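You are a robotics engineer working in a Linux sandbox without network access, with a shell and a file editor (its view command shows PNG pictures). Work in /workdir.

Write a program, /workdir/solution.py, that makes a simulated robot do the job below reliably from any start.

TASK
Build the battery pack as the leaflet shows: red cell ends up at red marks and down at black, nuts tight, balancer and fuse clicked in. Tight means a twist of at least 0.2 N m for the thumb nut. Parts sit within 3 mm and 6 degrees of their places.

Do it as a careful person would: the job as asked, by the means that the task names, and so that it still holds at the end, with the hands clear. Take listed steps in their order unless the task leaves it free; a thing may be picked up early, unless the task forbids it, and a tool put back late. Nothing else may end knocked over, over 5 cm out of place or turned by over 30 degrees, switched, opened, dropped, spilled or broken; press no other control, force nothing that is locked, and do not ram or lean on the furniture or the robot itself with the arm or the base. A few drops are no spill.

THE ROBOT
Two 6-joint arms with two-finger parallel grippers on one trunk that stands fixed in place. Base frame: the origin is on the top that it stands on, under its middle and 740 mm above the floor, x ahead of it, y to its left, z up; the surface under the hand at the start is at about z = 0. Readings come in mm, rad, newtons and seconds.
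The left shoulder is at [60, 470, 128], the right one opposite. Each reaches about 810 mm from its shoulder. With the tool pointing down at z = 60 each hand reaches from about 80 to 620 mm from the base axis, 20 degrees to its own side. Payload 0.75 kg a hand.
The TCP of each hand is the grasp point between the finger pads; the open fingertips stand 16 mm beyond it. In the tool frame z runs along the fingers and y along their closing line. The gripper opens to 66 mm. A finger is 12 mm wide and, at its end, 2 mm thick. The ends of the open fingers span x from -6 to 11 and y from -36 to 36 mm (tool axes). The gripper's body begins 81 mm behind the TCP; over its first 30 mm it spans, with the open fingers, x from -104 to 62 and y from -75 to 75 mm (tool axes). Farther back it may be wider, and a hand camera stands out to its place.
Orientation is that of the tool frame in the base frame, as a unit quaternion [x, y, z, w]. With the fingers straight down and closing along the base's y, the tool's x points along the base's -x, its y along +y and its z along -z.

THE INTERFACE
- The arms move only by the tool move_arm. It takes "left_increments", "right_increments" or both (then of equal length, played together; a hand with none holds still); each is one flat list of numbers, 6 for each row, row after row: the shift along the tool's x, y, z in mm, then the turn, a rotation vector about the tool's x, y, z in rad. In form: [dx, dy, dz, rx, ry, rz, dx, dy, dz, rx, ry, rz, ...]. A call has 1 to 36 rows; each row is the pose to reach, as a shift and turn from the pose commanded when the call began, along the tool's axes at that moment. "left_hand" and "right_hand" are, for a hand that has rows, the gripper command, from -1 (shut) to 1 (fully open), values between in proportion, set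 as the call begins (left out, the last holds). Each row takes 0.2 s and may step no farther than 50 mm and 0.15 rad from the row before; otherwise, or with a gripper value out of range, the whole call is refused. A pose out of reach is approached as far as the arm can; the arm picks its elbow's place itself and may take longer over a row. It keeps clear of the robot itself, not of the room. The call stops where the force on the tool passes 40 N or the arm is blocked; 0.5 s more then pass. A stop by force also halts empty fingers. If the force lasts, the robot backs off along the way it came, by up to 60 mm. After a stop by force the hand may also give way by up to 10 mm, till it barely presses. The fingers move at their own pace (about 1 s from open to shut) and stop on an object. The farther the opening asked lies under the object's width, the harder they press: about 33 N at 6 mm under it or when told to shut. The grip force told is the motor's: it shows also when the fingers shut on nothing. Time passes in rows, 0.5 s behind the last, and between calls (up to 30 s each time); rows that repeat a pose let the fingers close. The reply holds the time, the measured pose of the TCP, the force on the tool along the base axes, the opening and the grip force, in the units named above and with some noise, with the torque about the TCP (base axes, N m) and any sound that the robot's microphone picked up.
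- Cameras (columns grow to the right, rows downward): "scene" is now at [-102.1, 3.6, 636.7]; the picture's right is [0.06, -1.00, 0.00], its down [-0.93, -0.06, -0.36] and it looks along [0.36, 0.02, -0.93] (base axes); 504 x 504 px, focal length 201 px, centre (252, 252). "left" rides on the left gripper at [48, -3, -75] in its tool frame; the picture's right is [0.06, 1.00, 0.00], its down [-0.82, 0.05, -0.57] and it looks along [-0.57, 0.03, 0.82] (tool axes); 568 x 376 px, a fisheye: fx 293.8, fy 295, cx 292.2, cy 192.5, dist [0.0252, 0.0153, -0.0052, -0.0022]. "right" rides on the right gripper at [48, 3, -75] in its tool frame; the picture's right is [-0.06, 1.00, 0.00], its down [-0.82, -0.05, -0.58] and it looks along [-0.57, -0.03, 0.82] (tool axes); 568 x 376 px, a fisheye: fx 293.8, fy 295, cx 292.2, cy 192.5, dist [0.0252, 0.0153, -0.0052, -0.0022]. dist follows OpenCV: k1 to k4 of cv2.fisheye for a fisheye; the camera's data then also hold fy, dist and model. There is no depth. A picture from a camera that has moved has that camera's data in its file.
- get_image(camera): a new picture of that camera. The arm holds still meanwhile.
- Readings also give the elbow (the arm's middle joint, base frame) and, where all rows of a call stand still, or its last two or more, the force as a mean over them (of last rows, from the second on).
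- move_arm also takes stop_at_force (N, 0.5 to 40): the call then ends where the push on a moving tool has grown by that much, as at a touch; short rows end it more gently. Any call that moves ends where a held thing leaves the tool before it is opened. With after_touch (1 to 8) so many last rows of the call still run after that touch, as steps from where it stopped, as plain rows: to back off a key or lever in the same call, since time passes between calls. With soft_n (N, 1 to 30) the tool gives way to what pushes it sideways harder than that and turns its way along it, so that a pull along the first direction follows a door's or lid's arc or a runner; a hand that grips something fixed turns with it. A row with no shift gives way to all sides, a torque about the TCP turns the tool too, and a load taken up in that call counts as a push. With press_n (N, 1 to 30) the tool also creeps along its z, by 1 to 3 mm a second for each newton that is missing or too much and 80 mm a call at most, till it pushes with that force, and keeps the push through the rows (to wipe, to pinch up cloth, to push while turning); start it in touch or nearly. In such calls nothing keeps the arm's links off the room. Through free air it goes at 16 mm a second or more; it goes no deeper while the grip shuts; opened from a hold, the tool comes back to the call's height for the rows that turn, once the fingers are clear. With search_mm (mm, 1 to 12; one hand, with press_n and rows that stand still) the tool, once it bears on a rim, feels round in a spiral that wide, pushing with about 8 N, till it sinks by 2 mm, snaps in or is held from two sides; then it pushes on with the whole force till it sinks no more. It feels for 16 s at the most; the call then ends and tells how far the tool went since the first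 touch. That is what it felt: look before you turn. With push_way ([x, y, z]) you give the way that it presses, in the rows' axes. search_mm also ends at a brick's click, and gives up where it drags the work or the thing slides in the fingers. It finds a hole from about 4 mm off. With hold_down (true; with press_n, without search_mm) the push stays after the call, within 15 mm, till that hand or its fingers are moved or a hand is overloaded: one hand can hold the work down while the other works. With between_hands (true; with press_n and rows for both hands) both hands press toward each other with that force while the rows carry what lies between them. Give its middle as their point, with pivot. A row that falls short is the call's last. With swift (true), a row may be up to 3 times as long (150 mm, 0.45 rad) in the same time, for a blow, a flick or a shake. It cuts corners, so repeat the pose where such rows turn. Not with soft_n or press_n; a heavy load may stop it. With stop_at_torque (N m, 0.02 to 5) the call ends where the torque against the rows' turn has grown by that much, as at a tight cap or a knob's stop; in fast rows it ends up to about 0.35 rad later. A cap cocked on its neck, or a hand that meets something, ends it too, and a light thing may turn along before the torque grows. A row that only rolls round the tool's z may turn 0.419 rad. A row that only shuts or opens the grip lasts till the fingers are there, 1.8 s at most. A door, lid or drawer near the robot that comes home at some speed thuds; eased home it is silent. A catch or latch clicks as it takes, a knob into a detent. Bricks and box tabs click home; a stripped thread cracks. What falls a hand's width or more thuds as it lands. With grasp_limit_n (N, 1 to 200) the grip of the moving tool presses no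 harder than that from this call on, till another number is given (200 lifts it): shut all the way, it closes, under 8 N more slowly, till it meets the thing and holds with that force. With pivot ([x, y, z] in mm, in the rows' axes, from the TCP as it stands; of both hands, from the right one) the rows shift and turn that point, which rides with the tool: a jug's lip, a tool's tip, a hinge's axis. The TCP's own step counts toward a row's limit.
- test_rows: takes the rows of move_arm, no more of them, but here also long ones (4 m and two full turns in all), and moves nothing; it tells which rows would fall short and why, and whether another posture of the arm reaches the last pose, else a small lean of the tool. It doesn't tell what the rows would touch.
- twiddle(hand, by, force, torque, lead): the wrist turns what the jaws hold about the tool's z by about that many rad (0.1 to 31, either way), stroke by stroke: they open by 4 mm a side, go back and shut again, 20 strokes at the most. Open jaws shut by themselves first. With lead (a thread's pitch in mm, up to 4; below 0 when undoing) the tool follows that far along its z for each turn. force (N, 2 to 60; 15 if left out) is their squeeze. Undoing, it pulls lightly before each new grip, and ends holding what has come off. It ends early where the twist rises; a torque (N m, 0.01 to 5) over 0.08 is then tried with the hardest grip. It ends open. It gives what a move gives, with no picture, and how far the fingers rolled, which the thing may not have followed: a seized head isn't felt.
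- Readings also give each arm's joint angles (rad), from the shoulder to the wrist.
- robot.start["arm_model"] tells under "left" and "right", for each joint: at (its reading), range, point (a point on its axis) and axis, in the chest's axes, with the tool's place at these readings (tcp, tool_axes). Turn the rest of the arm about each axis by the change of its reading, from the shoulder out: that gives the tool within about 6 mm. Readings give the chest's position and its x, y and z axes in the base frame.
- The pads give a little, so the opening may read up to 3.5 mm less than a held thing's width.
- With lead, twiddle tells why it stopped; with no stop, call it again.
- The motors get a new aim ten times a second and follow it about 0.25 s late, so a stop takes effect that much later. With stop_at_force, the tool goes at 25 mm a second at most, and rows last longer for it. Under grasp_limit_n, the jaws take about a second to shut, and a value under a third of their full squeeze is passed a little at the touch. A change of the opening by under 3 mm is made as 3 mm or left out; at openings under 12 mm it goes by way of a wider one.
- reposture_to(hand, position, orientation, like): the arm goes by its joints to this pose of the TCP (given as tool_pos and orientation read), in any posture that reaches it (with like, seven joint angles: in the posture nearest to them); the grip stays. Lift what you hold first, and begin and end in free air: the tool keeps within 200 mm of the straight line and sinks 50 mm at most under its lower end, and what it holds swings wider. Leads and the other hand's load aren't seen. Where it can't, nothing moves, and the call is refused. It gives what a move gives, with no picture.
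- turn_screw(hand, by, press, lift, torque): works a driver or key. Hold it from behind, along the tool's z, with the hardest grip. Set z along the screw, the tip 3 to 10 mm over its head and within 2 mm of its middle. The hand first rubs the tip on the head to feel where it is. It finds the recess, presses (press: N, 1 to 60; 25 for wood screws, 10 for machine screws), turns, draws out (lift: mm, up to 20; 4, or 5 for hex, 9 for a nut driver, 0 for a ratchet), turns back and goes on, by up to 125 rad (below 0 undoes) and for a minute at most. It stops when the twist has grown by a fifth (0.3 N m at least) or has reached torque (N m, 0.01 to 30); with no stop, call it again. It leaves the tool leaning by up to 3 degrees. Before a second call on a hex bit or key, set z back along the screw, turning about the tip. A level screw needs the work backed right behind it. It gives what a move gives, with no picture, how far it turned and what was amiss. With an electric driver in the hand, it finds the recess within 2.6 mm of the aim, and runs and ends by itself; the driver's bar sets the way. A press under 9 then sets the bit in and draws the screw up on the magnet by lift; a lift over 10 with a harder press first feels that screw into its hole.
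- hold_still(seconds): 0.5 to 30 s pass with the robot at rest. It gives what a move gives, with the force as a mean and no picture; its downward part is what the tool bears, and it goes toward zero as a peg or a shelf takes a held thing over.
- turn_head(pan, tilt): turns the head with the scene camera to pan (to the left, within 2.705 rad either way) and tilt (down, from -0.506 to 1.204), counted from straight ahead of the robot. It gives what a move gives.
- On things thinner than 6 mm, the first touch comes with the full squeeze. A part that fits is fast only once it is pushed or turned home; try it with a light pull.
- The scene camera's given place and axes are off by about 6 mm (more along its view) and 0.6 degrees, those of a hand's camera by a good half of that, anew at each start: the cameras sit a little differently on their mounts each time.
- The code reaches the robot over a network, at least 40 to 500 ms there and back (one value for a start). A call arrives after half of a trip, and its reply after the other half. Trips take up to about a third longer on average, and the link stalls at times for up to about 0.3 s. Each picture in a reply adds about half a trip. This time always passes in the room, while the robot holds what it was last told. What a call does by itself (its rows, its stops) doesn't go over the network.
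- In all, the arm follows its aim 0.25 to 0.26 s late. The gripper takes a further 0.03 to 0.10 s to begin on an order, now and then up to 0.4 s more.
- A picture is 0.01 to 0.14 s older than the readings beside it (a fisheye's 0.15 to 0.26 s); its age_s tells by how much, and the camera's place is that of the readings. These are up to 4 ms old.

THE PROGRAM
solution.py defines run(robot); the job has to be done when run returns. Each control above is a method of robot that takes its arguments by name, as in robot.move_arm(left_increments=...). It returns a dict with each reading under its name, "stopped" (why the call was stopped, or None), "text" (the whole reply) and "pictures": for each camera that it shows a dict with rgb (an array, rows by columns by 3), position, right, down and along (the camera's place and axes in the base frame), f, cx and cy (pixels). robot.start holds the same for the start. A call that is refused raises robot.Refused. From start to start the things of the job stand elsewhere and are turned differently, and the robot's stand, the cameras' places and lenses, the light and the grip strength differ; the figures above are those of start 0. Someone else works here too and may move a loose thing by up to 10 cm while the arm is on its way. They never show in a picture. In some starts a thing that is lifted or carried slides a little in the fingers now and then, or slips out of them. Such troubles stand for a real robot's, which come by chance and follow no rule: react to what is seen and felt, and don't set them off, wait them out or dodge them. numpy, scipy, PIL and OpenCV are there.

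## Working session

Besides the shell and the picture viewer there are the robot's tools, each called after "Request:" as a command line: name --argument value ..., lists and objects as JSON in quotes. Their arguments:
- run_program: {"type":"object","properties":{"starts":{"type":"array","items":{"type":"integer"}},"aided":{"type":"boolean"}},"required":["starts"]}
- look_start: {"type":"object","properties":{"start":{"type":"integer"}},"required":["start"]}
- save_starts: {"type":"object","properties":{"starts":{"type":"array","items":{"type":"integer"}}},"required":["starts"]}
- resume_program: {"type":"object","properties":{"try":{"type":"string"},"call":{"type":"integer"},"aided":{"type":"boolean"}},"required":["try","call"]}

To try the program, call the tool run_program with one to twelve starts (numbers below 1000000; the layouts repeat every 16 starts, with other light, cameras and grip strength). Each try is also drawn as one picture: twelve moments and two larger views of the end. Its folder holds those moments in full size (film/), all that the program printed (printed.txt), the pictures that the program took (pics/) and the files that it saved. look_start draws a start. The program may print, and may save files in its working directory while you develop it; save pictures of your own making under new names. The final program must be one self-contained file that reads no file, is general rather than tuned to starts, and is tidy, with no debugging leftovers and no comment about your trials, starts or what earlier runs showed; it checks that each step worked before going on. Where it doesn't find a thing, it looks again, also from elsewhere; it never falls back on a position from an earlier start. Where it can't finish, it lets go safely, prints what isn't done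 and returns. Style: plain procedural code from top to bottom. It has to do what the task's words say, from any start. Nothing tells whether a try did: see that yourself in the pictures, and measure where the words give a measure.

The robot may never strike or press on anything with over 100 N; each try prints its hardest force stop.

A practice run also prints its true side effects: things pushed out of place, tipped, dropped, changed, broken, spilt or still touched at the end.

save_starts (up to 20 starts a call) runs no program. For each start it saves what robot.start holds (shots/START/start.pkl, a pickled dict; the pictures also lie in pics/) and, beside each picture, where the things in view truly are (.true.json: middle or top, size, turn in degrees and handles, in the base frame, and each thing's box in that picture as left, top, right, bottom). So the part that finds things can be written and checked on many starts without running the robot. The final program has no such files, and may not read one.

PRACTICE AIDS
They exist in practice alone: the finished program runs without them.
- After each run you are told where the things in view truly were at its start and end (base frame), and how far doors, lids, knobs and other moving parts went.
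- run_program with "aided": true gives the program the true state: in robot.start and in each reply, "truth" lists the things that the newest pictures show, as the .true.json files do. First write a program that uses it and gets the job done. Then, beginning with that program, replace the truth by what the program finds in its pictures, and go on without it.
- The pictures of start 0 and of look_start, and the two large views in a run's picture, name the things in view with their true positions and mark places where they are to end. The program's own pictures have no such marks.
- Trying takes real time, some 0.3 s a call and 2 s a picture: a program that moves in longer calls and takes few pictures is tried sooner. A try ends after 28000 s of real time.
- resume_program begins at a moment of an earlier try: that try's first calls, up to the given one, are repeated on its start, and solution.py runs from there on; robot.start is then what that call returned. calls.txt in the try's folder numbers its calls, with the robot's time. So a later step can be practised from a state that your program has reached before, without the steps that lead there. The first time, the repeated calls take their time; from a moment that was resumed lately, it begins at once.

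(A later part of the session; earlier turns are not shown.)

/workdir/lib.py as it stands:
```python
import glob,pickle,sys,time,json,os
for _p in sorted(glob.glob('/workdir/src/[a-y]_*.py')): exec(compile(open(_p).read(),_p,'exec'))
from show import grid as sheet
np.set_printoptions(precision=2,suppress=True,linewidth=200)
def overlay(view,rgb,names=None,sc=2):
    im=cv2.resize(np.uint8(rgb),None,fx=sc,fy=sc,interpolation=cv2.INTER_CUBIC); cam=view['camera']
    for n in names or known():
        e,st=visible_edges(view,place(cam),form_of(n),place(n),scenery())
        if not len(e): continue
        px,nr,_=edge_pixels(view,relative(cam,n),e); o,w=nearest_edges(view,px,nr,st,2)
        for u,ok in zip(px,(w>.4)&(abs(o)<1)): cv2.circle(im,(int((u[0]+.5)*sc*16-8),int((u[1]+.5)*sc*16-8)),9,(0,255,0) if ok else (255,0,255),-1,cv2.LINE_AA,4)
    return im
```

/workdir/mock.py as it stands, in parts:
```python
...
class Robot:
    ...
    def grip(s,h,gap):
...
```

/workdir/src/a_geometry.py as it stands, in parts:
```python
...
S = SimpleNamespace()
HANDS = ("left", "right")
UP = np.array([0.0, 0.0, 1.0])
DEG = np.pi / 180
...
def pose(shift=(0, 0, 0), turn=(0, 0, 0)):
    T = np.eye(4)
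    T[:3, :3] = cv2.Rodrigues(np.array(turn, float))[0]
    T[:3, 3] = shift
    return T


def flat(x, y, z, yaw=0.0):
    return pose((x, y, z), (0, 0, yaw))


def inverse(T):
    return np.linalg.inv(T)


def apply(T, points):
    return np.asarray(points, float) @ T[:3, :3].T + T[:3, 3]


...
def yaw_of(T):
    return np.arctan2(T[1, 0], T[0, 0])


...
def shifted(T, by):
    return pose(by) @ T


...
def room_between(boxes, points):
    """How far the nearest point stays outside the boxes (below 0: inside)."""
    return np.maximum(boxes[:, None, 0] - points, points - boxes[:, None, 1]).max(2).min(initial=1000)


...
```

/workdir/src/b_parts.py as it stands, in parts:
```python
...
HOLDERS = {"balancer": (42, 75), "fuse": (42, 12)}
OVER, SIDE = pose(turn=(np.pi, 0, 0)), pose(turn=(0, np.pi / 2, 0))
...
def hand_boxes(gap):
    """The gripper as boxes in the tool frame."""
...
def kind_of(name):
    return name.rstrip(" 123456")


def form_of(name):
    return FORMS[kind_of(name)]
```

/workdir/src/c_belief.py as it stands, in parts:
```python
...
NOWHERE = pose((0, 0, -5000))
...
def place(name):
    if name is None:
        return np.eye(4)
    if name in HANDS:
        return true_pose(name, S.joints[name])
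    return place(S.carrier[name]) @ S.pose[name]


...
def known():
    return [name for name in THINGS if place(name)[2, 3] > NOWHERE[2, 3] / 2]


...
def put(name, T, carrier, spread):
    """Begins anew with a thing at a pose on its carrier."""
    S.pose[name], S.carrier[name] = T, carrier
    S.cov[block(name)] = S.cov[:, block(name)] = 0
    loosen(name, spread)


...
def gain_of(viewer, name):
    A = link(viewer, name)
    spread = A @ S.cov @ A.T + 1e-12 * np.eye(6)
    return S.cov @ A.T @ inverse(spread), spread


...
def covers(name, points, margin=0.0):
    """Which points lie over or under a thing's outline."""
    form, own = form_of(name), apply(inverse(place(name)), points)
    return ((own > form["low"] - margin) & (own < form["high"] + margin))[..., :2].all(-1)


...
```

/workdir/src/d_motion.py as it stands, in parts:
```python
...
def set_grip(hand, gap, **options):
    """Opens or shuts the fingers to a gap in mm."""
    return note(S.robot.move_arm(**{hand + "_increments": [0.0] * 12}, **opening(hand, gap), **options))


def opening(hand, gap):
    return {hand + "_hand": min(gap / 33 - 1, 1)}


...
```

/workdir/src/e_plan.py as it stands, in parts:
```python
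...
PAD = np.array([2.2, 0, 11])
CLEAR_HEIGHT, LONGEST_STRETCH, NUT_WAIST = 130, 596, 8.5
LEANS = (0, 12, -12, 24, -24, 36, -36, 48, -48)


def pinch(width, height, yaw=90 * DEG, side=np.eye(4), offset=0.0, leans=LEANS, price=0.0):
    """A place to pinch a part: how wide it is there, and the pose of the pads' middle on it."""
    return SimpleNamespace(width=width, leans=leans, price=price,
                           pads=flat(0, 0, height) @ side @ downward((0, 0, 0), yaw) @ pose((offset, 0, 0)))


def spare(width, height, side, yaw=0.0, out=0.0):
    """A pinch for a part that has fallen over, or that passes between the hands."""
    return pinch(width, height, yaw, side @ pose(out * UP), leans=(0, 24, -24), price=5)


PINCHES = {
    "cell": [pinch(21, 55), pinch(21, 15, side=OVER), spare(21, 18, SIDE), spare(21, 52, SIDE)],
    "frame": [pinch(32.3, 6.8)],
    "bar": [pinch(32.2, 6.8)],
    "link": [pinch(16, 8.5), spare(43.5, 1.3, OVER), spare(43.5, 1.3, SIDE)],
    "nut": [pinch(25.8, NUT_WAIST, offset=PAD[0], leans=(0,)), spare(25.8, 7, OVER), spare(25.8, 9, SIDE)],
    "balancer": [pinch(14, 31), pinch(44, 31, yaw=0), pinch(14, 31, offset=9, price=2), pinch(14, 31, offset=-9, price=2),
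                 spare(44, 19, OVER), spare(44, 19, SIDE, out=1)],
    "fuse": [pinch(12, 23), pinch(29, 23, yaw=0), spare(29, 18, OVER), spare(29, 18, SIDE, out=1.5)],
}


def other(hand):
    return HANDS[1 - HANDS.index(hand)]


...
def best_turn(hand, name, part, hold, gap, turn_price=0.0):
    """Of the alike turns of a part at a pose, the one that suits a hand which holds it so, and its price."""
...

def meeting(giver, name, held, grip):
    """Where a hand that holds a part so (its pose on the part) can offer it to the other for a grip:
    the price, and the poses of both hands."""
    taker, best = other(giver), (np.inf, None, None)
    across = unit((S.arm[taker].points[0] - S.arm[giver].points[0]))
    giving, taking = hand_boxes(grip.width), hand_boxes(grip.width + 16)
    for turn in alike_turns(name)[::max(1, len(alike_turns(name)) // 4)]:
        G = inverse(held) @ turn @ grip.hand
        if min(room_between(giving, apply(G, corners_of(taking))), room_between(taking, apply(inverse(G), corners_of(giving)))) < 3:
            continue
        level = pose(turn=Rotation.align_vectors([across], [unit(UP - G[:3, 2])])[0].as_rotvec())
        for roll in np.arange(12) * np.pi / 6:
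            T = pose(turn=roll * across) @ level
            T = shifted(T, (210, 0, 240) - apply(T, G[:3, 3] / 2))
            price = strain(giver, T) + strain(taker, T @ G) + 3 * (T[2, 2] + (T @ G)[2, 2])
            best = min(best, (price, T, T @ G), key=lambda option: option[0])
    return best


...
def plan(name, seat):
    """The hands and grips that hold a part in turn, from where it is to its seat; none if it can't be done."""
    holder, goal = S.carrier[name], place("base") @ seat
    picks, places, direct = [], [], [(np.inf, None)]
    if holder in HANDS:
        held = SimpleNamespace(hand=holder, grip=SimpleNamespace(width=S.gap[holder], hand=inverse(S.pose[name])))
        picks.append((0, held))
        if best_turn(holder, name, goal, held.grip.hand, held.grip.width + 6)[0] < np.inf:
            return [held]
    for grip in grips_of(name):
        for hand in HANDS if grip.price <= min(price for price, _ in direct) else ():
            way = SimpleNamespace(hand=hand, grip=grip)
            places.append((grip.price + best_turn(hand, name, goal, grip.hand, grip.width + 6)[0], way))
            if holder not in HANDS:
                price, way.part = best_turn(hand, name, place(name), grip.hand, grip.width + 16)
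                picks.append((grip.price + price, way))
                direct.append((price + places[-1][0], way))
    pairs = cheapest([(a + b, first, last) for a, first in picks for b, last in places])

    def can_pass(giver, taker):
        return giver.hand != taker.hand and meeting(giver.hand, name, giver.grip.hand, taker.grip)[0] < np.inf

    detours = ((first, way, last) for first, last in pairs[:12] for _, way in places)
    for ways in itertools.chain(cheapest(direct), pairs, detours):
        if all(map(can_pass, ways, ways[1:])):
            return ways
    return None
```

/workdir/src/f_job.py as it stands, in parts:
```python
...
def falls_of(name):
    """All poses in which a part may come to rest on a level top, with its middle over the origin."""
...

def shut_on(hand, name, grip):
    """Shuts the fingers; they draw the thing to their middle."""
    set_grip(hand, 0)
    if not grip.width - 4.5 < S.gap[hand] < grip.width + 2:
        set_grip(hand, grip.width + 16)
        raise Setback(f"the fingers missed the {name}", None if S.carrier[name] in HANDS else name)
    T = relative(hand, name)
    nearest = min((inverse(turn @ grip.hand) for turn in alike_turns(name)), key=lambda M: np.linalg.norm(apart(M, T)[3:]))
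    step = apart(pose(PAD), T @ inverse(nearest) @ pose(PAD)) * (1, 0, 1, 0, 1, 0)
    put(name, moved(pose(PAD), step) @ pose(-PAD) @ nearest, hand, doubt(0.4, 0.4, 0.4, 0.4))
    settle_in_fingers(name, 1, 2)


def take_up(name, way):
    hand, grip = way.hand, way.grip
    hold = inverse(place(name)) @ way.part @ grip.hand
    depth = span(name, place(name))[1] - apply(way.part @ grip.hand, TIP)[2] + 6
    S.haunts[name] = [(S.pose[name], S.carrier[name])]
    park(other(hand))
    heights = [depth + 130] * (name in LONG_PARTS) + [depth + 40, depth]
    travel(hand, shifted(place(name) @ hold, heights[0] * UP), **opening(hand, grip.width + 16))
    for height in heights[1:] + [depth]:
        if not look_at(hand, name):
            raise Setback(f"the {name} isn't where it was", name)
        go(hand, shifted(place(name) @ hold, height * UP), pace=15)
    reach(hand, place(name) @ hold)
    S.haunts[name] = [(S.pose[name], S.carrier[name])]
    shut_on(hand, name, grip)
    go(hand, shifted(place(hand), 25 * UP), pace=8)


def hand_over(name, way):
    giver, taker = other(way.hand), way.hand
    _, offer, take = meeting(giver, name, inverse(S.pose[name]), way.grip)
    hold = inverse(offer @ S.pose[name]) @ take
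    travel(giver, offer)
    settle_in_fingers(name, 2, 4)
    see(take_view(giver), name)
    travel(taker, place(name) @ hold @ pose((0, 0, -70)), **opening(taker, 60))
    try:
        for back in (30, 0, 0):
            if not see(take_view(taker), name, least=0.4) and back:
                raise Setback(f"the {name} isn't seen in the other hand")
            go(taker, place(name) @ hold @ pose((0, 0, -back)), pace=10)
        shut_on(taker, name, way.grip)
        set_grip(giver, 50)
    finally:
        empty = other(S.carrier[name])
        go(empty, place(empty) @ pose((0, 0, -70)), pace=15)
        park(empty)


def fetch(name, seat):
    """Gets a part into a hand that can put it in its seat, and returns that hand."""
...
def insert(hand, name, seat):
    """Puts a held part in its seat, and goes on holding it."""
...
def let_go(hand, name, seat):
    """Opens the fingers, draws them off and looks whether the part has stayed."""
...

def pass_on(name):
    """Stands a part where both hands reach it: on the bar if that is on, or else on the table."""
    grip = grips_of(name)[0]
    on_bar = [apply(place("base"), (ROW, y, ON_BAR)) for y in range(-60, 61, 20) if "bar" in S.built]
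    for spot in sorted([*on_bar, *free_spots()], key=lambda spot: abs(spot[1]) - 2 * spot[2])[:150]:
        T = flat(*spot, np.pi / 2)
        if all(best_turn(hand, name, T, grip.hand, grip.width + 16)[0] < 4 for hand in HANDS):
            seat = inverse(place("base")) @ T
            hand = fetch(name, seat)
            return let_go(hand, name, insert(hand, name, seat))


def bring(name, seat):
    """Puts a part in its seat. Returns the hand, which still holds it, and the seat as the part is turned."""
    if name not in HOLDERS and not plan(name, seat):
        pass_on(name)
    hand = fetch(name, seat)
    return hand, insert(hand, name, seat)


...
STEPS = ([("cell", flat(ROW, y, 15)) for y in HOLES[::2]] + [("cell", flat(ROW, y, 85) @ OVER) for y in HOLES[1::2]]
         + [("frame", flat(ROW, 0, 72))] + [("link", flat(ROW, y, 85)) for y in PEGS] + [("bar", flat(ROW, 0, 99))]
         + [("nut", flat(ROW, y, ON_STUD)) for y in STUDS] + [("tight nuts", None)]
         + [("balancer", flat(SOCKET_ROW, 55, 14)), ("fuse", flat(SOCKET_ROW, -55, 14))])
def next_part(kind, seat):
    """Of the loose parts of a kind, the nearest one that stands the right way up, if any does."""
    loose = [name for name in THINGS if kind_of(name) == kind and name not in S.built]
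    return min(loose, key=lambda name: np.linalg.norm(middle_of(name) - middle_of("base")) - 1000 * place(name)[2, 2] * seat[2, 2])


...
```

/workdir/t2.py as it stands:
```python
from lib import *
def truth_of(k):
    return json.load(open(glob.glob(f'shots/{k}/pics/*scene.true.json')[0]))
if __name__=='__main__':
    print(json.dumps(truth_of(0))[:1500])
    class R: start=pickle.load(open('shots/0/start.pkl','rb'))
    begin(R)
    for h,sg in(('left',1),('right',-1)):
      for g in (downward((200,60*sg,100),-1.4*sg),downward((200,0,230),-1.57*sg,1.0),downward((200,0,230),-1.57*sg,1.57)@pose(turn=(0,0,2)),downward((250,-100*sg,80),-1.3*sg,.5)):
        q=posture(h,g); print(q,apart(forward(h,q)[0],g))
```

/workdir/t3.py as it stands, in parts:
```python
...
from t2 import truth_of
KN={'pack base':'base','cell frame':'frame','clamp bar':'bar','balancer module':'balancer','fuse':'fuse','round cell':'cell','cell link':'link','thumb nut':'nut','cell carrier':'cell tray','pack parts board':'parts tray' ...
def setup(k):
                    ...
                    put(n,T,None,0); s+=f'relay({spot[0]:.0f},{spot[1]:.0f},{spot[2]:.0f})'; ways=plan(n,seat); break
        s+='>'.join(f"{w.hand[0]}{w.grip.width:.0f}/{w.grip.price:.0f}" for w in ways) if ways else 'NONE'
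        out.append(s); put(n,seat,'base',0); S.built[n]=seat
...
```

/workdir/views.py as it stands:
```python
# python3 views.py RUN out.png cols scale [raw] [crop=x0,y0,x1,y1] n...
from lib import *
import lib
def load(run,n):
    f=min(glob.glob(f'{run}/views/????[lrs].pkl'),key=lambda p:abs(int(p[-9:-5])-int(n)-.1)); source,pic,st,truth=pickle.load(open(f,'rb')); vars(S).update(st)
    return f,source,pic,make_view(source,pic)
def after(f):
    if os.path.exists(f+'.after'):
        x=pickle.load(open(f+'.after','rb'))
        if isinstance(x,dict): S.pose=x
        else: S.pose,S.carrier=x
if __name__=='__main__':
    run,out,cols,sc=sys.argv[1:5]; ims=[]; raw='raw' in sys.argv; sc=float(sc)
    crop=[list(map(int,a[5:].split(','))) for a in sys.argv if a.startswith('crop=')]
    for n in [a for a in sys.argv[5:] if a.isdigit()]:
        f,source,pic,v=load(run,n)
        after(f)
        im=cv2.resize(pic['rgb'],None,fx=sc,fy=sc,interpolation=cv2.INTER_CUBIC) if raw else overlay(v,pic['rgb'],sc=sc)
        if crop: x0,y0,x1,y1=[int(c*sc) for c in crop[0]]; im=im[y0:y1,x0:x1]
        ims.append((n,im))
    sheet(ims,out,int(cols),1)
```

```bash
cd /workdir; cat > t19.py <<'EOF'
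# planner on fallen parts: t19.py step count layouts...
from t3 import *
import collections
step,count=int(sys.argv[1]),int(sys.argv[2]); tally=collections.defaultdict(list)
for k in map(int,sys.argv[3:]):
    setup(k); rng=np.random.default_rng(k)
    for kind,seat in STEPS[:step]:
        if seat is not None:
            n=next_part(kind,seat); seat=flat(*seat[:2,3],109) if kind=='nut' else seat; put(n,seat,'base',0); S.built[n]=seat
    kind,seat=STEPS[step]; n=next_part(kind,seat); a=place(n)[:3,3].copy(); b=(place('base')@seat)[:3,3]; falls=falls_of(n)
    for i in range(count):
        put(n,NOWHERE,None,0)
        for _ in range(200):
            p=a+rng.uniform(0,1)*(b-a)+rng.normal(size=3)*25; p[2]=0
            under=[o for o in known() if covers(o,p)]
            if under==['parts tray']: p[2]=8
            elif under==['base']: p[2]=8.5
            elif under: continue
            groups=collections.defaultdict(list)
            for T in falls: groups[round(T[2,2])].append(T)
            att=list(groups)[i%len(groups)]; T=shifted(groups[att][rng.integers(len(groups[att]))],p)
            pts=apply(T,form_of(n)['edges'][:,:3])+(0,0,1)
            if all(room_between(form_of(o)['boxes'],apply(inverse(place(o)),pts))>0 for o in known()): break
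        put(n,T,None,0); t=time.time(); ways=plan(n,seat); s=''
        if not ways:
            S.relay=None
            try: spot=relay_seat(n)
            except NameError: spot=None
            if spot is not None: s='relay '; ways=plan(n,spot)
        tally[att].append(bool(ways))
        print(k,n,att,p.round(),under,round(np.degrees(yaw_of(T) if att else np.arctan2(T[1,2],T[0,2]))),s+('>'.join(f"{w.hand[0]}{w.grip.width:.0f}/{w.grip.price:.0f}" for w in ways) if ways else 'NONE'),round(time.time()-t,1),flush=True)
print({a:f'{sum(v)}/{len(v)}' for a,v in tally.items()})
EOF
export OMP_NUM_THREADS=1; (python3 t19.py 7 9 4 5 > /tmp/l1.txt 2>&1 &) ; python3 t19.py 14 9 4 5; sleep 5; cat /tmp/l1.txt
```

```text
4 balancer 1 [161.  26.   8.] ['base'] 153 l44/3 3.1
4 balancer -1 [127.   7.   8.] ['base'] 171 r44/7>l14/0 2.4
4 balancer 0 [153.  24.   8.] ['base'] 15 NONE 1.9
4 balancer 1 [229. -62.   0.] [] 162 r44/1>l44/5>r14/1 5.6
4 balancer -1 [156.   9.   8.] ['base'] 54 NONE 1.9
4 balancer 0 [121.  38.   8.] ['base'] -135 NONE 3.2
4 balancer 1 [157.  32.   8.] ['base'] 144 l44/4 3.3
4 balancer -1 [ 209. -148.    8.] ['parts tray'] 99 r44/5>l44/0 1.8
4 balancer 0 [144.  11.   8.] ['base'] 180 NONE 1.9
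5 balancer 1 [153.  12.   8.] ['base'] 171 l14/0 0.2
5 balancer -1 [130.  39.   0.] [] 171 r44/5>l14/0 2.4
5 balancer 0 [170.   5.   8.] ['base'] -135 NONE 1.9
5 balancer 1 [ 203. -106.    8.] ['base'] 0 r44/2 2.0
5 balancer -1 [180.  -1.   8.] ['base'] 72 NONE 1.8
5 balancer 0 [101.  50.   0.] [] -15 NONE 3.3
5 balancer 1 [ 252. -119.    0.] [] 72 r44/2 3.1
5 balancer -1 [165.   9.   8.] ['base'] 81 NONE 2.4
5 balancer 0 [116.  36.   0.] [] 30 NONE 4.0
{1: '6/6', -1: '3/6', 0: '0/6'}
4 link 1 1 [ 133. -145.    0.] [] 90 r16/1 0.3
4 link 1 -1 [ 170. -113.    8.] ['base'] 99 r44/7>l16/0 0.6
4 link 1 0 [157. -59.   8.] ['base'] 165 NONE 0.6
4 link 1 1 [ 117. -180.    8.] ['parts tray'] 63 r16/1 0.2
4 link 1 -1 [ 206. -117.    8.] ['base'] 54 NONE 0.6
4 link 1 0 [236.  56.   8.] ['base'] 180 NONE 0.6
4 link 1 1 [ 125. -230.    8.] ['parts tray'] 135 r16/1 0.3
4 link 1 -1 [ 147. -142.    0.] [] 54 NONE 0.7
4 link 1 0 [ 146. -138.    0.] [] 0 NONE 0.6
5 link 1 1 [183.  19.   8.] ['base'] 171 NONE 1.0
5 link 1 -1 [ 201. -109.    8.] ['base'] 9 r44/7>l16/0 0.8
5 link 1 0 [200. -71.   8.] ['base'] -45 NONE 0.6
5 link 1 1 [ 213. -200.    8.] ['parts tray'] 126 r16/1 0.3
5 link 1 -1 [ 188. -139.    0.] [] 45 NONE 0.6
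5 link 1 0 [ 208. -165.    8.] ['parts tray'] 150 NONE 1.1
5 link 1 1 [185.  12.   8.] ['base'] 162 NONE 0.9
5 link 1 -1 [ 199. -165.    8.] ['parts tray'] 27 r44/5>l16/0 0.6
5 link 1 0 [ 222. -161.    8.] ['parts tray'] 90 NONE 1.1
{1: '4/6', -1: '3/6', 0: '0/6'}
```

```bash
cd /workdir; python3 - <<'EOF'
def rep(a,b):
    global s
    assert s.count(a)==1,(a,s.count(a))
    s=s.replace(a,b)
p='src/e_plan.py'; s=open(p).read()
a=s.index('PINCHES = {'); b=s.index('def other(')
s=s[:a]+'''PINCHES = {
    "cell": [pinch(21, 55), pinch(21, 15, side=OVER), spare(21, 18, SIDE), spare(21, 52, SIDE)],
    "frame": [pinch(32.3, 6.8)],
    "bar": [pinch(32.2, 6.8)],
    "link": [pinch(16, 8.5), pinch(23.6, 9.3, yaw=0, price=2), spare(43.5, 1.3, OVER), spare(16, 4, OVER, ACROSS),
             spare(43.5, 1.3, SIDE), spare(23.6, 9, SIDE), spare(13.7, 7.1, SIDE, ACROSS)],
    "nut": [pinch(25.8, NUT_WAIST, offset=PAD[0], leans=(0,)), spare(25.8, 7, OVER), spare(25.8, 9, SIDE)],
    "balancer": [pinch(14, 31), pinch(44, 31, yaw=0), pinch(14, 31, offset=9, price=2), pinch(14, 31, offset=-9, price=2),
                 spare(44, 19, OVER), spare(14, 19, OVER, ACROSS), spare(44, 19, SIDE, out=1)],
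    "fuse": [pinch(12, 23), pinch(29, 23, yaw=0), spare(29, 18, OVER), spare(12, 18, OVER, ACROSS),
             spare(29, 18, SIDE, out=1.5)],
}


'''+s[b:]
rep('LEANS = (0, 12, -12, 24, -24, 36, -36, 48, -48)','LEANS, ACROSS = (0, 12, -12, 24, -24, 36, -36, 48, -48), 90 * DEG')
rep('def pinch(width, height, yaw=90 * DEG,','def pinch(width, height, yaw=ACROSS,')
rep('''def meeting(giver, name, held, grip):
    """Where a hand that holds a part so (its pose on the part) can offer it to the other for a grip:
''','''def grip_on(name):
    """How a part is held now."""
    return SimpleNamespace(width=S.gap[S.carrier[name]], hand=inverse(S.pose[name]))


def meeting(giver, name, held, grip):
    """Where a hand that holds a part in one grip can offer it to the other hand for another:
''')
rep('giving, taking = hand_boxes(grip.width), hand_boxes(grip.width + 16)','giving, taking = hand_boxes(held.width), hand_boxes(grip.width + 16)')
rep('G = inverse(held) @ turn @ grip.hand','G = inverse(held.hand) @ turn @ grip.hand')
rep('grip=SimpleNamespace(width=S.gap[holder], hand=inverse(S.pose[name])))','grip=grip_on(name))')
rep('meeting(giver.hand, name, giver.grip.hand, taker.grip)','meeting(giver.hand, name, giver.grip, taker.grip)')
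rep('''            if holder not in HANDS:
                price, way.part = best_turn(hand, name, place(name), grip.hand, grip.width + 16)
''','''            if holder not in HANDS:
                price, way.part, way.gap = best_approach(hand, name, grip)
''')
rep('''def grip_on(name):''','''def best_approach(hand, name, grip):
    """The price of coming at a lying part for a grip, its turn, and how wide the fingers can be open for that."""
    for spare_room in (16, 10, 6):
        price, part = best_turn(hand, name, place(name), grip.hand, grip.width + spare_room)
        if price < np.inf:
            break
    return price + (16 - spare_room) / 2, part, grip.width + spare_room


def grip_on(name):''')
open(p,'w').write(s)
p='src/f_job.py'; s=open(p).read()
rep('meeting(giver, name, inverse(S.pose[name]), way.grip)','meeting(giver, name, grip_on(name), way.grip)')
rep('''heights[0] * UP), **opening(hand, grip.width + 16))''','''heights[0] * UP), **opening(hand, way.gap))''')
rep('''def shut_on(hand, name, grip):
    """Shuts the fingers; they draw the thing to their middle."""
    set_grip(hand, 0)
    if not grip.width - 4.5 < S.gap[hand] < grip.width + 2:
        set_grip(hand, grip.width + 16)
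''','''def shut_on(hand, name, grip):
    """Shuts the fingers; they draw the thing to their middle."""
    gap = S.gap[hand]
    set_grip(hand, 0)
    if not grip.width - 4.5 < S.gap[hand] < grip.width + 2:
        set_grip(hand, gap)
''')
rep('''def pass_on(name):
    """Stands a part where both hands reach it: on the bar if that is on, or else on the table."""
''','''def relay_seat(name):
    """A place to stand a part where both hands reach it: on the bar if that is on, or else on the table."""
''')
rep('''            seat = inverse(place("base")) @ T
            hand = fetch(name, seat)
            return let_go(hand, name, insert(hand, name, seat))
''','''            return inverse(place("base")) @ T
    return None
''')
rep('''    if name not in HOLDERS and not plan(name, seat):
        pass_on(name)
''','''    relay = None if name in HOLDERS or plan(name, seat) else relay_seat(name)
    if relay is not None:
        hand = fetch(name, relay)
        let_go(hand, name, insert(hand, name, relay))
''')
open(p,'w').write(s)
EOF
export OMP_NUM_THREADS=1; (python3 t19.py 7 9 4 5 > /tmp/l1.txt 2>&1 &) ; python3 t19.py 14 9 4 5; sleep 5; cat /tmp/l1.txt
```

```text
4 balancer 1 [161.  26.   8.] ['base'] 153 l44/3 7.4
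4 balancer -1 [127.   7.   8.] ['base'] 171 r14/5>l44/0 3.0
4 balancer 0 [153.  24.   8.] ['base'] 15 relay NONE 6.3
4 balancer 1 [229. -62.   0.] [] 162 r44/1>l44/5>r14/1 10.4
4 balancer -1 [156.   9.   8.] ['base'] 54 r14/7>l44/0 3.5
4 balancer 0 [121.  38.   8.] ['base'] -135 l44/7>r14/5>l44/0 3.5
4 balancer 1 [157.  32.   8.] ['base'] 144 l44/4 8.2
4 balancer -1 [ 209. -148.    8.] ['parts tray'] 99 r44/5>l44/0 2.6
4 balancer 0 [144.  11.   8.] ['base'] 180 relay NONE 5.8
5 balancer 1 [153.  12.   8.] ['base'] 171 l14/0 0.2
5 balancer -1 [130.  39.   0.] [] 171 r44/5>l14/0 2.7
5 balancer 0 [170.   5.   8.] ['base'] -135 l44/7>r14/5>l14/0 3.1
5 balancer 1 [ 203. -106.    8.] ['base'] 0 r44/2 3.3
5 balancer -1 [180.  -1.   8.] ['base'] 72 r14/7>l44/0 3.0
5 balancer 0 [101.  50.   0.] [] -15 r44/5>l14/0 2.6
5 balancer 1 [ 252. -119.    0.] [] 72 r44/2 5.4
5 balancer -1 [165.   9.   8.] ['base'] 81 r14/5>l14/0 3.2
5 balancer 0 [116.  36.   0.] [] 30 r44/5>l14/0 2.8
{1: '6/6', -1: '6/6', 0: '4/6'}
4 link 1 1 [ 133. -145.    0.] [] 90 r16/1 0.3
4 link 1 -1 [ 170. -113.    8.] ['base'] 99 r44/7>l16/0 1.9
4 link 1 0 [157. -59.   8.] ['base'] 165 l24/7>r44/5>l16/0 2.6
4 link 1 1 [ 117. -180.    8.] ['parts tray'] 63 r16/1 0.3
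4 link 1 -1 [ 206. -117.    8.] ['base'] 54 r16/7>l24/2 2.3
4 link 1 0 [236.  56.   8.] ['base'] 180 relay NONE 4.5
4 link 1 1 [ 125. -230.    8.] ['parts tray'] 135 r16/1 0.3
4 link 1 -1 [ 147. -142.    0.] [] 54 r16/7>l24/2 2.1
4 link 1 0 [ 146. -138.    0.] [] 0 r24/7>l44/5>r16/1 2.8
5 link 1 1 [183.  19.   8.] ['base'] 171 l24/4 4.0
5 link 1 -1 [ 201. -109.    8.] ['base'] 9 r44/7>l16/0 2.0
5 link 1 0 [200. -71.   8.] ['base'] -45 relay NONE 4.2
5 link 1 1 [ 213. -200.    8.] ['parts tray'] 126 r16/1 0.3
5 link 1 -1 [ 188. -139.    0.] [] 45 r16/7>l24/2 1.9
5 link 1 0 [ 208. -165.    8.] ['parts tray'] 150 r14/5>l24/2 2.0
5 link 1 1 [185.  12.   8.] ['base'] 162 l24/4 4.5
5 link 1 -1 [ 199. -165.    8.] ['parts tray'] 27 r44/5>l16/0 1.6
5 link 1 0 [ 222. -161.    8.] ['parts tray'] 90 r44/5>l16/0 2.0
{1: '6/6', -1: '6/6', 0: '4/6'}
```

```bash
cd /workdir; grep -vE "offsets|out of sight" /tmp/q4.txt | awk '/EVENT move:base/{f=1} f' | cut -c1-140 | head -120
```

```text
EVENT move:base:30:-60:0:40
   [18] move l r27  t=45.8 p=[254.3, 110.4, 158.2] F=[0, 0, 0] gap=31.6  
   <19> base: 0.15 NOT SEEN step [ 0.  0.  0. -0.  0.  0.] (1.1s)
   <19> frame: 0.83  step [ 5.7 -0.5 -1.1 -0.4  0.2 -0. ] (0.8s)
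   [20] move l r5  t=48.6 p=[210.7, 94.7, 153.9] F=[0, 0, 0] gap=31.6  
   <21> base: 0.09 NOT SEEN step [ 0. -0.  0.  0.  0.  0.] (1.1s)
   <21> frame: 0.81  step [-0.  -0.  -0.  -0.   0.1  0. ] (1.0s)
Setback: the pack isn't where it was
   [22] move l r20  t=54.4 p=[220.8, 378.3, 189.1] F=[0, 0, 0] gap=31.6  
   <23> base: 0.88  step [ 2.4  1.7 -5.   0.3  0.2  0.3] (0.4s)
   <23> FIND base True [234.2  66.2  -0.1] (5.0s)
   [24] move l r20  t=60.2 p=[281.4, 79.7, 160.2] F=[0, 0, 0] gap=31.6  
   <25> base: 0.17 NOT SEEN step [ 0. -0.  0. -0. -0.  0.] (1.2s)
   <25> frame: 0.80  step [-0.  0.  0.  0.  0. -0.] (0.9s)
   [26] move l r4  t=62.8 p=[240.3, 63.7, 155.0] F=[0, 0, 0] gap=31.6  
   <27> base: 0.80  step [19.  12.3 -1.8  0.  -0.8  0.8] (1.2s)
   <27> frame: 0.84  step [-0.   0.   0.   0.1  0.  -0. ] (1.0s)
   [28] move l r4  t=65.4 p=[257.3, 75.8, 134.0] F=[0, 0, 0] gap=31.6  
   <29> base: 0.79  step [ 0.9 -0.3  0.1 -0.1 -0.1 -0. ] (0.5s)
   <29> frame: 0.85  step [ 0. -0. -0. -0. -0. -0.] (0.4s)
   [30] move l r2  t=67.6 p=[258.1, 76.0, 133.6] F=[0, 0, 0] gap=31.6  
   [31] move l r4  t=69.2 p=[258.1, 75.9, 127.6] F=[0, 0, 0] gap=31.6  
   [32] move l r4  t=70.8 p=[258.0, 76.1, 117.8] F=[0, 0, 0] gap=31.6  
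   [33] move l r4  t=72.4 p=[257.9, 76.3, 107.9] F=[0, 0, 0] gap=31.6  
   [34] move l r4  t=74.0 p=[257.8, 76.5, 98.0] F=[0, 0, 0] gap=31.6  
   [35] move l r4  t=75.6 p=[257.7, 76.6, 88.1] F=[0, 0, 0] gap=31.6  
   [36] move l r3  t=77.0 p=[257.6, 76.7, 83.7] F=[0, 0, 0] gap=31.6  
   <37> base: 0.61  step [ 0.7 -0.5  0.2  0.  -0.2 -0.1] (0.4s)
   <37> frame: 0.83  step [ 0. -0. -0. -0. -0. -0.] (1.0s)
   [38] move l r2 {'left_hand': np.float64(0.26060606060606073)} t=79.2 p=[257.6, 76.7, 83.7] F=[0, 0, 0] gap=41.6  
   [39] move l r5  t=81.0 p=[258.1, 76.0, 128.2] F=[0, 0, 0] gap=41.6  
   <40> base: 0.76  step [-0.9  0.4 -0.4 -0.   0.2  0. ] (1.2s)
   <40> frame: 0.91  step [ 0.4  0.1 -0.2 -0.  -0.  -0.1] (1.0s)
== mark 0 call 40 t=81.0 real=53
--- 1 link
   [41] move l r16 {'left_hand': -0.030303030303030276} t=86.0 p=[154.7, -145.9, 82.1] F=[0, 0, 0] gap=32.0  
   <42> parts tray: 0.59  step [-0.8 -3.2 13.7 -0.6  0.2  0.2] (1.5s)
   <42> link 1: 0.35 NOT SEEN step [ 0. -0.  0.  0.  0. -0.] (1.1s)
Setback: the link 1 isn't where it was
   [43] move l r25  t=92.8 p=[225.6, 383.9, 193.1] F=[0, 0, 0] gap=32.0  
   [44] move r r18 {'right_hand': 1.0} t=97.2 p=[175.2, -155.7, 137.3] F=[0, 0, 0] gap=66.0  
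   <45> parts tray: 0.97  step [ 5.2 -2.2 10.2 -0.4 -1.2 -1.8] (2.5s)
   <45> parts tray: 0.97  step [-0.  0. -0. -0. -0.  0.] (0.4s)
   <45> link 1: 1.00  step [-0.1  0.   0.  -0.2  0.   0. ] (1.9s)
   [46] move r r17  t=102.4 p=[231.7, -383.5, 208.6] F=[0, 0, 0] gap=66.0  
   [47] move l r24 {'left_hand': -0.030303030303030276} t=108.0 p=[154.1, -146.6, 95.1] F=[0, 0, 0] gap=32.0  
   <48> parts tray: 0.76  step [ -1.8 -12.3  -5.5  -0.5  -0.4   0. ] (3.2s)
   <48> link 1: 0.56  step [ 0.3  0.1 -0.  -0.2  0.7 -0.2] (0.4s)
   [49] move l r5  t=110.8 p=[154.6, -157.9, 48.4] F=[0, 0, 0] gap=32.0  
   <50> parts tray: 0.63  step [0.8 0.3 0.5 0.2 0.1 0.2] (1.1s)
   <50> link 1: 0.38 NOT SEEN step [-0.  0. -0. -0. -0. -0.] (0.5s)
Setback: the link 1 isn't where it was
   [51] move l r25  t=117.6 p=[238.6, 376.9, 203.0] F=[0, 0, 0] gap=32.0  
   [52] move r r18 {'right_hand': 1.0} t=122.0 p=[178.8, -155.8, 146.7] F=[0, 0, 0] gap=66.0  
   <53> parts tray: 0.95  step [-0.1  0.3  0.  -0.   0.1  0. ] (3.4s)
   <53> parts tray: 0.95  step [ 0.  0.  0. -0. -0. -0.] (0.5s)
   <53> link 1: 1.00  step [ 0.  -0.  -0.   0.  -0.1  0.1] (2.9s)
   [54] move r r18  t=127.4 p=[231.8, -383.2, 208.6] F=[0, 0, 0] gap=66.0  
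   [55] move l r24 {'left_hand': -0.030303030303030276} t=133.0 p=[154.4, -157.1, 89.0] F=[0, 0, 0] gap=32.0  
   <56> parts tray: 0.99  step [-0.7 -6.3 -1.3  0.6 -0.2 -0.3] (2.5s)
   <56> link 1: 0.90  step [ 0.1  0.   0.5  0.1  0.1 -0.1] (0.3s)
   [57] move l r4  t=135.6 p=[155.6, -163.8, 47.8] F=[0, 0, 0] gap=32.0  
   <58> parts tray: 0.96  step [ 0.3 -0.4  0.8  0.1  0.1  0.1] (0.8s)
   <58> link 1: 1.00  step [ 0.  -0.1 -0.1  0.1  0.2  0.1] (0.3s)
   [59] move l r2  t=137.8 p=[154.7, -164.1, 48.8] F=[0, 0, 0] gap=32.0  
   [60] move l r4  t=139.4 p=[154.8, -164.3, 33.5] F=[0, 0, 0] gap=32.0  
   [61] move l r2 {'left_hand': -1.0} t=140.6 p=[154.8, -164.3, 33.5] F=[0, 0, 0] gap=15.0  
   [62] move l r5  t=142.4 p=[154.5, -163.9, 58.9] F=[0, 0, 0] gap=15.0  
   [63] move l r24  t=148.0 p=[276.7, 117.2, 157.3] F=[0, 0, 0] gap=15.0  
   <64> base: 0.17 NOT SEEN step [0. 0. 0. 0. 0. 0.] (7.2s)
   <64> frame: 0.13 NOT SEEN step [ 0. -0.  0. -0.  0.  0.] (4.9s)
   <64> link 1: 0.72  step [ 0.1  0.3  0.3  0.2 -0.   0.1] (3.3s)
Setback: the pack isn't where it was
   [65] move l r28  t=155.4 p=[246.7, 372.2, 218.0] F=[0, 0, 0] gap=15.0  
   <66> base: 0.87  step [-1.   0.2 -0.5  0.1 -0.  -0.4] (0.9s)
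   <66> FIND base True [236.3  72.5  -0. ] (24.8s)
   [67] move l r28  t=162.8 p=[276.3, 116.9, 157.7] F=[0, 0, 0] gap=15.0  
   <68> base: 0.16 NOT SEEN step [ 0. -0.  0. -0.  0.  0.] (5.8s)
   <68> frame: 0.11 NOT SEEN step [-0.  0.  0. -0.  0. -0.] (3.9s)
   <68> link 1: 0.74  step [-0.  -0.  -0.   0.   0.1  0. ] (2.2s)
Setback: the pack isn't where it was
   [69] move l r28  t=170.2 p=[246.6, 372.3, 217.8] F=[0, 0, 0] gap=15.0  
   <70> base: 0.87  step [-0.4  1.2 -0.4  0.1 -0.   0.2] (0.5s)
   <70> FIND base True [236.3  72.5  -0. ] (14.3s)
   [71] move l r28  t=177.6 p=[276.2, 116.8, 157.7] F=[0, 0, 0] gap=15.0  
   <72> base: 0.15 NOT SEEN step [ 0.  0. -0.  0.  0.  0.] (4.2s)
   <72> frame: 0.14 NOT SEEN step [ 0.  0.  0.  0.  0. -0.] (2.4s)
   <72> link 1: 0.74  step [ 0.  0.  0.  0. -0.  0.] (2.1s)
Setback: the pack isn't where it was
   [73] move l r28  t=185.0 p=[246.5, 372.3, 217.8] F=[0, 0, 0] gap=15.0  
   <74> base: 0.87  step [-1.4 -0.4 -0.3  0.1 -0.  -0.4] (0.8s)
   <74> FIND base True [236.3  72.3  -0. ] (11.8s)
   [75] move l r28  t=192.4 p=[276.1, 116.8, 157.6] F=[0, 0, 0] gap=15.0  
   <76> base: 0.17 NOT SEEN step [ 0.  0. -0.  0. -0.  0.] (2.0s)
   <76> frame: 0.13 NOT SEEN step [-0.  0. -0. -0. -0. -0.] (1.7s)
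   <76> link 1: 0.74  step [-0.  -0.   0.  -0.1  0.1 -0. ] (1.0s)
Setback: the pack isn't where it was
   [77] move l r28  t=199.8 p=[246.5, 372.4, 217.7] F=[0, 0, 0] gap=15.0  
   <78> base: 0.88  step [-1.  -0.4 -0.1  0.1 -0.   0.6] (0.3s)
   <78> FIND base True [236.3  72.1  -0. ] (8.8s)
   [79] move l r28  t=207.2 p=[276.3, 116.6, 157.6] F=[0, 0, 0] gap=15.0  
   <80> base: 0.16 NOT SEEN step [-0.  0. -0. -0. -0. -0.] (1.9s)
   <80> frame: 0.13 NOT SEEN step [0. 0. 0. 0. 0. 0.] (1.1s)
   <80> link 1: 0.74  step [ 0.   0.   0.  -0.1 -0.1  0. ] (0.7s)
Setback: the pack isn't where it was
   [81] move l r28  t=214.6 p=[246.5, 372.3, 217.7] F=[0, 0, 0] gap=15.0  
   <82> base: 0.88  step [-1.4  0.7 -0.1  0.  -0.   0.5] (0.4s)
   <82> FIND base True [236.4  72.3  -0. ] (4.8s)
   [83] move l r28  t=222.0 p=[276.1, 116.7, 157.6] F=[0, 0, 0] gap=15.0  
   <84> base: 0.16 NOT SEEN step [ 0. -0.  0.  0. -0. -0.] (1.6s)
   <84> frame: 0.13 NOT SEEN step [ 0.  0. -0.  0. -0. -0.] (0.9s)
   <84> link 1: 0.74  step [-0.  -0.  -0.   0.   0.1  0. ] (1.0s)
Setback: the pack isn't where it was
Stopped: the pack isn't where it was. Not done: link
   [85] move l r30  t=229.8 p=[283.0, 468.7, 40.1] F=[0, 0, 0] gap=15.0  
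   [86] move l r2 {'left_hand': 1.0} t=231.0 p=[283.0, 468.7, 40.1] F=[0, 0, 0] gap=66.0  
   [87] move l r18  t=235.4 p=[246.3, 372.4, 217.4] F=[0, 0, 0] gap=66.0  
                                                                                                                                            
real 316 calls 87
{'frame': [22.0, -0.0, 72.0], 'bar': [-155.0, -280.0, 0.0], 'balancer': [5.0, -172.0, 10.0], 'fuse': [18.0, -233.0, 10.0], 'cell 1': [22.0, 
```

```bash
cd /workdir; grep -vE "out of sight" /tmp/q4.txt | awk '/EVENT move:base/{exit} 1' | cut -c1-140 | head -70;  grep -E "offsets" /tmp/q4.txt | head -20
```

```text
--- 0 frame
   [1] move r r19  t=4.6 p=[229.9, -379.8, 200.0] F=[0, 0, 0] gap=66.0  
EVENT move:frame:-40:70:0:0
   [2] move l r24 {'left_hand': 0.4636363636363636} t=10.2 p=[-13.5, 221.9, 175.8] F=[0, 0, 0] gap=48.3  
   <3> left offsets [0. 0. 0. 0. 0. 0.]
   <3> frame: 0.81  step [-45.1  65.9   3.4   7.8   6.1  -2.6] (0.5s)
   [4] move l r8  t=13.6 p=[-32.6, 256.8, 85.8] F=[0, 0, 0] gap=48.3  
   <5> left offsets [-0.8  0.6 -1.2 -7.8 -6.1  3.5]
   <5> frame: 0.46 NOT SEEN step [-0.  0.  0. -0. -0. -0.] (0.5s)
Setback: the frame isn't where it was
   [6] move l r23  t=20.0 p=[192.7, 366.4, 199.0] F=[0, 0, 0] gap=48.3  
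   <7> frame: 0.99  step [ 0.1  1.6 -2.1 -0.2  0.  -0. ] (0.1s)
   <7> FIND frame True [-55.7 295.2   0. ] (2.4s)
   [8] move l r22 {'left_hand': 0.4636363636363636} t=26.2 p=[-66.1, 331.7, 175.0] F=[0, 0, 0] gap=48.3  
   <9> left offsets [-0.8  0.6 -1.2 -7.8 -6.1  3.5]
   <9> frame: 0.83  step [ 30.5 -15.3  -0.4  -7.1  -2.3   2.2] (0.5s)
   [10] move l r8  t=29.6 p=[-42.5, 327.8, 83.1] F=[0, 0, 0] gap=48.3  
   <11> left offsets [-1.   2.2 -2.2 -2.7 -1.6  0.6]
   <11> frame: 0.94  step [-0.5  7.1  0.6 -1.8 -0.9 -1.2] (0.6s)
   [12] move l r5  t=32.4 p=[-40.2, 335.2, 38.7] F=[0, 0, 0] gap=48.3  
   <13> left offsets [-1.1  1.9 -3.2 -0.9  1.   0.9]
   <13> frame: 0.95  step [-1.6  0.4 -0.4 -0.6 -0.2 -0.1] (0.6s)
   [14] move l r2  t=34.6 p=[-41.5, 335.2, 37.9] F=[0, 0, 0] gap=48.3  
   [15] move l r6  t=36.6 p=[-40.8, 336.0, 11.3] F=[0, 0, 0] gap=48.3  
   [16] move l r2 {'left_hand': -1.0} t=37.8 p=[-40.8, 336.0, 11.3] F=[0, 0, 0] gap=31.6  
   [17] move l r5  t=39.6 p=[-41.4, 335.3, 34.9] F=[0, 0, 0] gap=31.6  
   <3> left offsets [0. 0. 0. 0. 0. 0.]
   <5> left offsets [-0.8  0.6 -1.2 -7.8 -6.1  3.5]
   <9> left offsets [-0.8  0.6 -1.2 -7.8 -6.1  3.5]
   <11> left offsets [-1.   2.2 -2.2 -2.7 -1.6  0.6]
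   <13> left offsets [-1.1  1.9 -3.2 -0.9  1.   0.9]
   <19> left offsets [-1.2  1.6 -3.2 -0.3  1.8  0.5]
   <21> left offsets [-1.5  1.5 -3.  -0.4  1.8  0.4]
   <25> left offsets [-1.6  1.5 -3.1 -0.4  1.8  0.4]
   <27> left offsets [-1.6  1.5 -3.1 -0.4  1.8  0.4]
   <29> left offsets [ 0.4  1.5 -3.2  0.4  2.3  1.8]
   <37> left offsets [ 0.3  1.3 -3.   0.3  2.3  1.9]
   <40> left offsets [ 0.3  1.3 -2.8  0.4  2.3  1.8]
   <42> left offsets [ 0.3  1.2 -2.8  0.3  2.2  1.9]
   <45> right offsets [0. 0. 0. 0. 0. 0.]
   <48> left offsets [ 0.3  2.4 -2.8  0.1  2.2  1.7]
   <50> left offsets [-0.  -0.4  0.8  0.6  1.8  1. ]
   <53> right offsets [-0.2  0.9  1.   1.2 -0.7 -2.4]
   <56> left offsets [ 0.1 -0.3  0.8  0.3  1.7  1.2]
   <58> left offsets [ 0.1 -2.5  4.8  0.3 -0.7  1.3]
   <64> left offsets [ 0.2 -2.5  5.   0.1 -1.   1.5]
```

```bash
cd /workdir; cat > t20.py <<'EOF'
# Mahalanobis size of the first fit of each view
from views import *
import re,collections
D=collections.defaultdict(list)
for d in sorted(glob.glob(f'runs/{sys.argv[1]}_start*')):
    txt=open(d+'/printed.txt').read(); txt=txt.split('Setback')[0]; done=set(); step='survey'
    for l in txt.split('\n'):
        if l.startswith('---'): step=l.split()[2]
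        m=re.match(r' +<(\d+)> ([a-z ]+?(?: \d)?): ([\d.]+) +step \[(.*?)\]',l)
        if not m or int(m[1]) in done or int(m[1])<2: continue
        n=int(m[1]); done.add(n)
        f=glob.glob(f'{d}/views/{n:04d}?.pkl')[0]; source,pic,st,tr=pickle.load(open(f,'rb')); vars(S).update(st)
        if m[2] not in known(): continue
        x=np.array(m[4].split(),float); x[3:]*=DEG; sp=gain_of(source+' camera',m[2])[1]+np.diag([.05,.05,.05,.001,.001,.001])**2
        D[kind_of(m[2]),step in('nut','tight')].append((round(float(np.sqrt(x@inverse(sp)@x)),1),round(float(np.linalg.norm(x[:2])),1),d[-2:]+':'+str(n)))
for k in sorted(D):
    v=sorted(D[k]); print(k,len(v),'med',v[len(v)//2][0],v[-5:],'| far',sorted(v,key=lambda t:t[1])[-3:])
EOF
export OMP_NUM_THREADS=1; time python3 t20.py 026
```

```text
('bar', False) 24 med 1.0 [(1.6, 0.6, '19:269'), (1.6, 0.9, '22:277'), (1.7, 0.6, '23:248'), (2.1, 0.6, '17:249'), (2.5, 1.1, '19:267')] | far [(1.0, 1.8, '23:244'), (0.7, 1.9, '20:276'), (1.2, 3.4, '19:265')]
('base', False) 576 med 1.0 [(2.8, 0.8, '27:28'), (2.9, 0.6, '27:20'), (3.0, 1.2, '23:138'), (3.2, 0.8, '18:238'), (3.3, 0.6, '27:93')] | far [(1.9, 7.3, '19:6'), (1.3, 7.6, '27:264'), (1.5, 7.9, '16:135')]
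('base', True) 278 med 1.0 [(3.0, 1.5, '19:398'), (3.7, 0.8, '17:351'), (3.9, 0.5, '16:373'), (3.9, 0.5, '19:344'), (4.4, 1.0, '16:421')] | far [(1.7, 6.3, '23:374'), (1.5, 10.4, '26:660'), (1.9, 13.0, '16:401')]
('cell', False) 48 med 1.0 [(1.9, 1.5, '17:118'), (2.0, 0.4, '20:138'), (2.2, 0.6, '25:138'), (2.4, 0.8, '16:126'), (2.6, 0.3, '16:128')] | far [(0.7, 5.6, '19:121'), (1.2, 6.3, '25:134'), (0.9, 8.7, '27:138')]
('cell tray', False) 156 med 1.1 [(2.0, 1.0, '19:9'), (2.0, 7.9, '23:4'), (2.0, 27.2, '21:4'), (2.1, 0.6, '26:11'), (2.2, 28.7, '27:4')] | far [(1.8, 24.8, '25:4'), (2.0, 27.2, '21:4'), (2.2, 28.7, '27:4')]
('frame', False) 36 med 0.9 [(1.5, 0.4, '27:165'), (1.6, 0.4, '27:167'), (1.6, 0.5, '16:153'), (1.7, 1.0, '20:171'), (3.1, 0.3, '19:150')] | far [(0.9, 8.9, '22:150'), (0.7, 9.0, '20:169'), (0.9, 9.5, '23:149')]
('frame', True) 3 med 3.0 [(2.8, 3.0, '22:630'), (3.0, 0.3, '16:414'), (3.8, 1.3, '16:408')] | far [(3.0, 0.3, '16:414'), (3.8, 1.3, '16:408'), (2.8, 3.0, '22:630')]
('parts tray', False) 79 med 1.6 [(2.9, 17.1, '20:2'), (2.9, 22.7, '25:2'), (3.4, 3.6, '27:228'), (3.5, 27.2, '24:2'), (4.0, 1.1, '27:279')] | far [(1.6, 24.8, '21:2'), (1.6, 24.9, '19:2'), (3.5, 27.2, '24:2')]
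('parts tray', True) 32 med 1.0 [(1.5, 0.8, '22:393'), (1.6, 0.9, '20:384'), (2.1, 0.9, '19:292'), (2.2, 1.2, '16:384'), (2.9, 1.3, '19:373')] | far [(0.7, 2.5, '19:290'), (1.4, 2.7, '16:291'), (1.4, 4.1, '17:277')]
real	0m10.361s
user	0m7.653s
sys	0m1.635s
```

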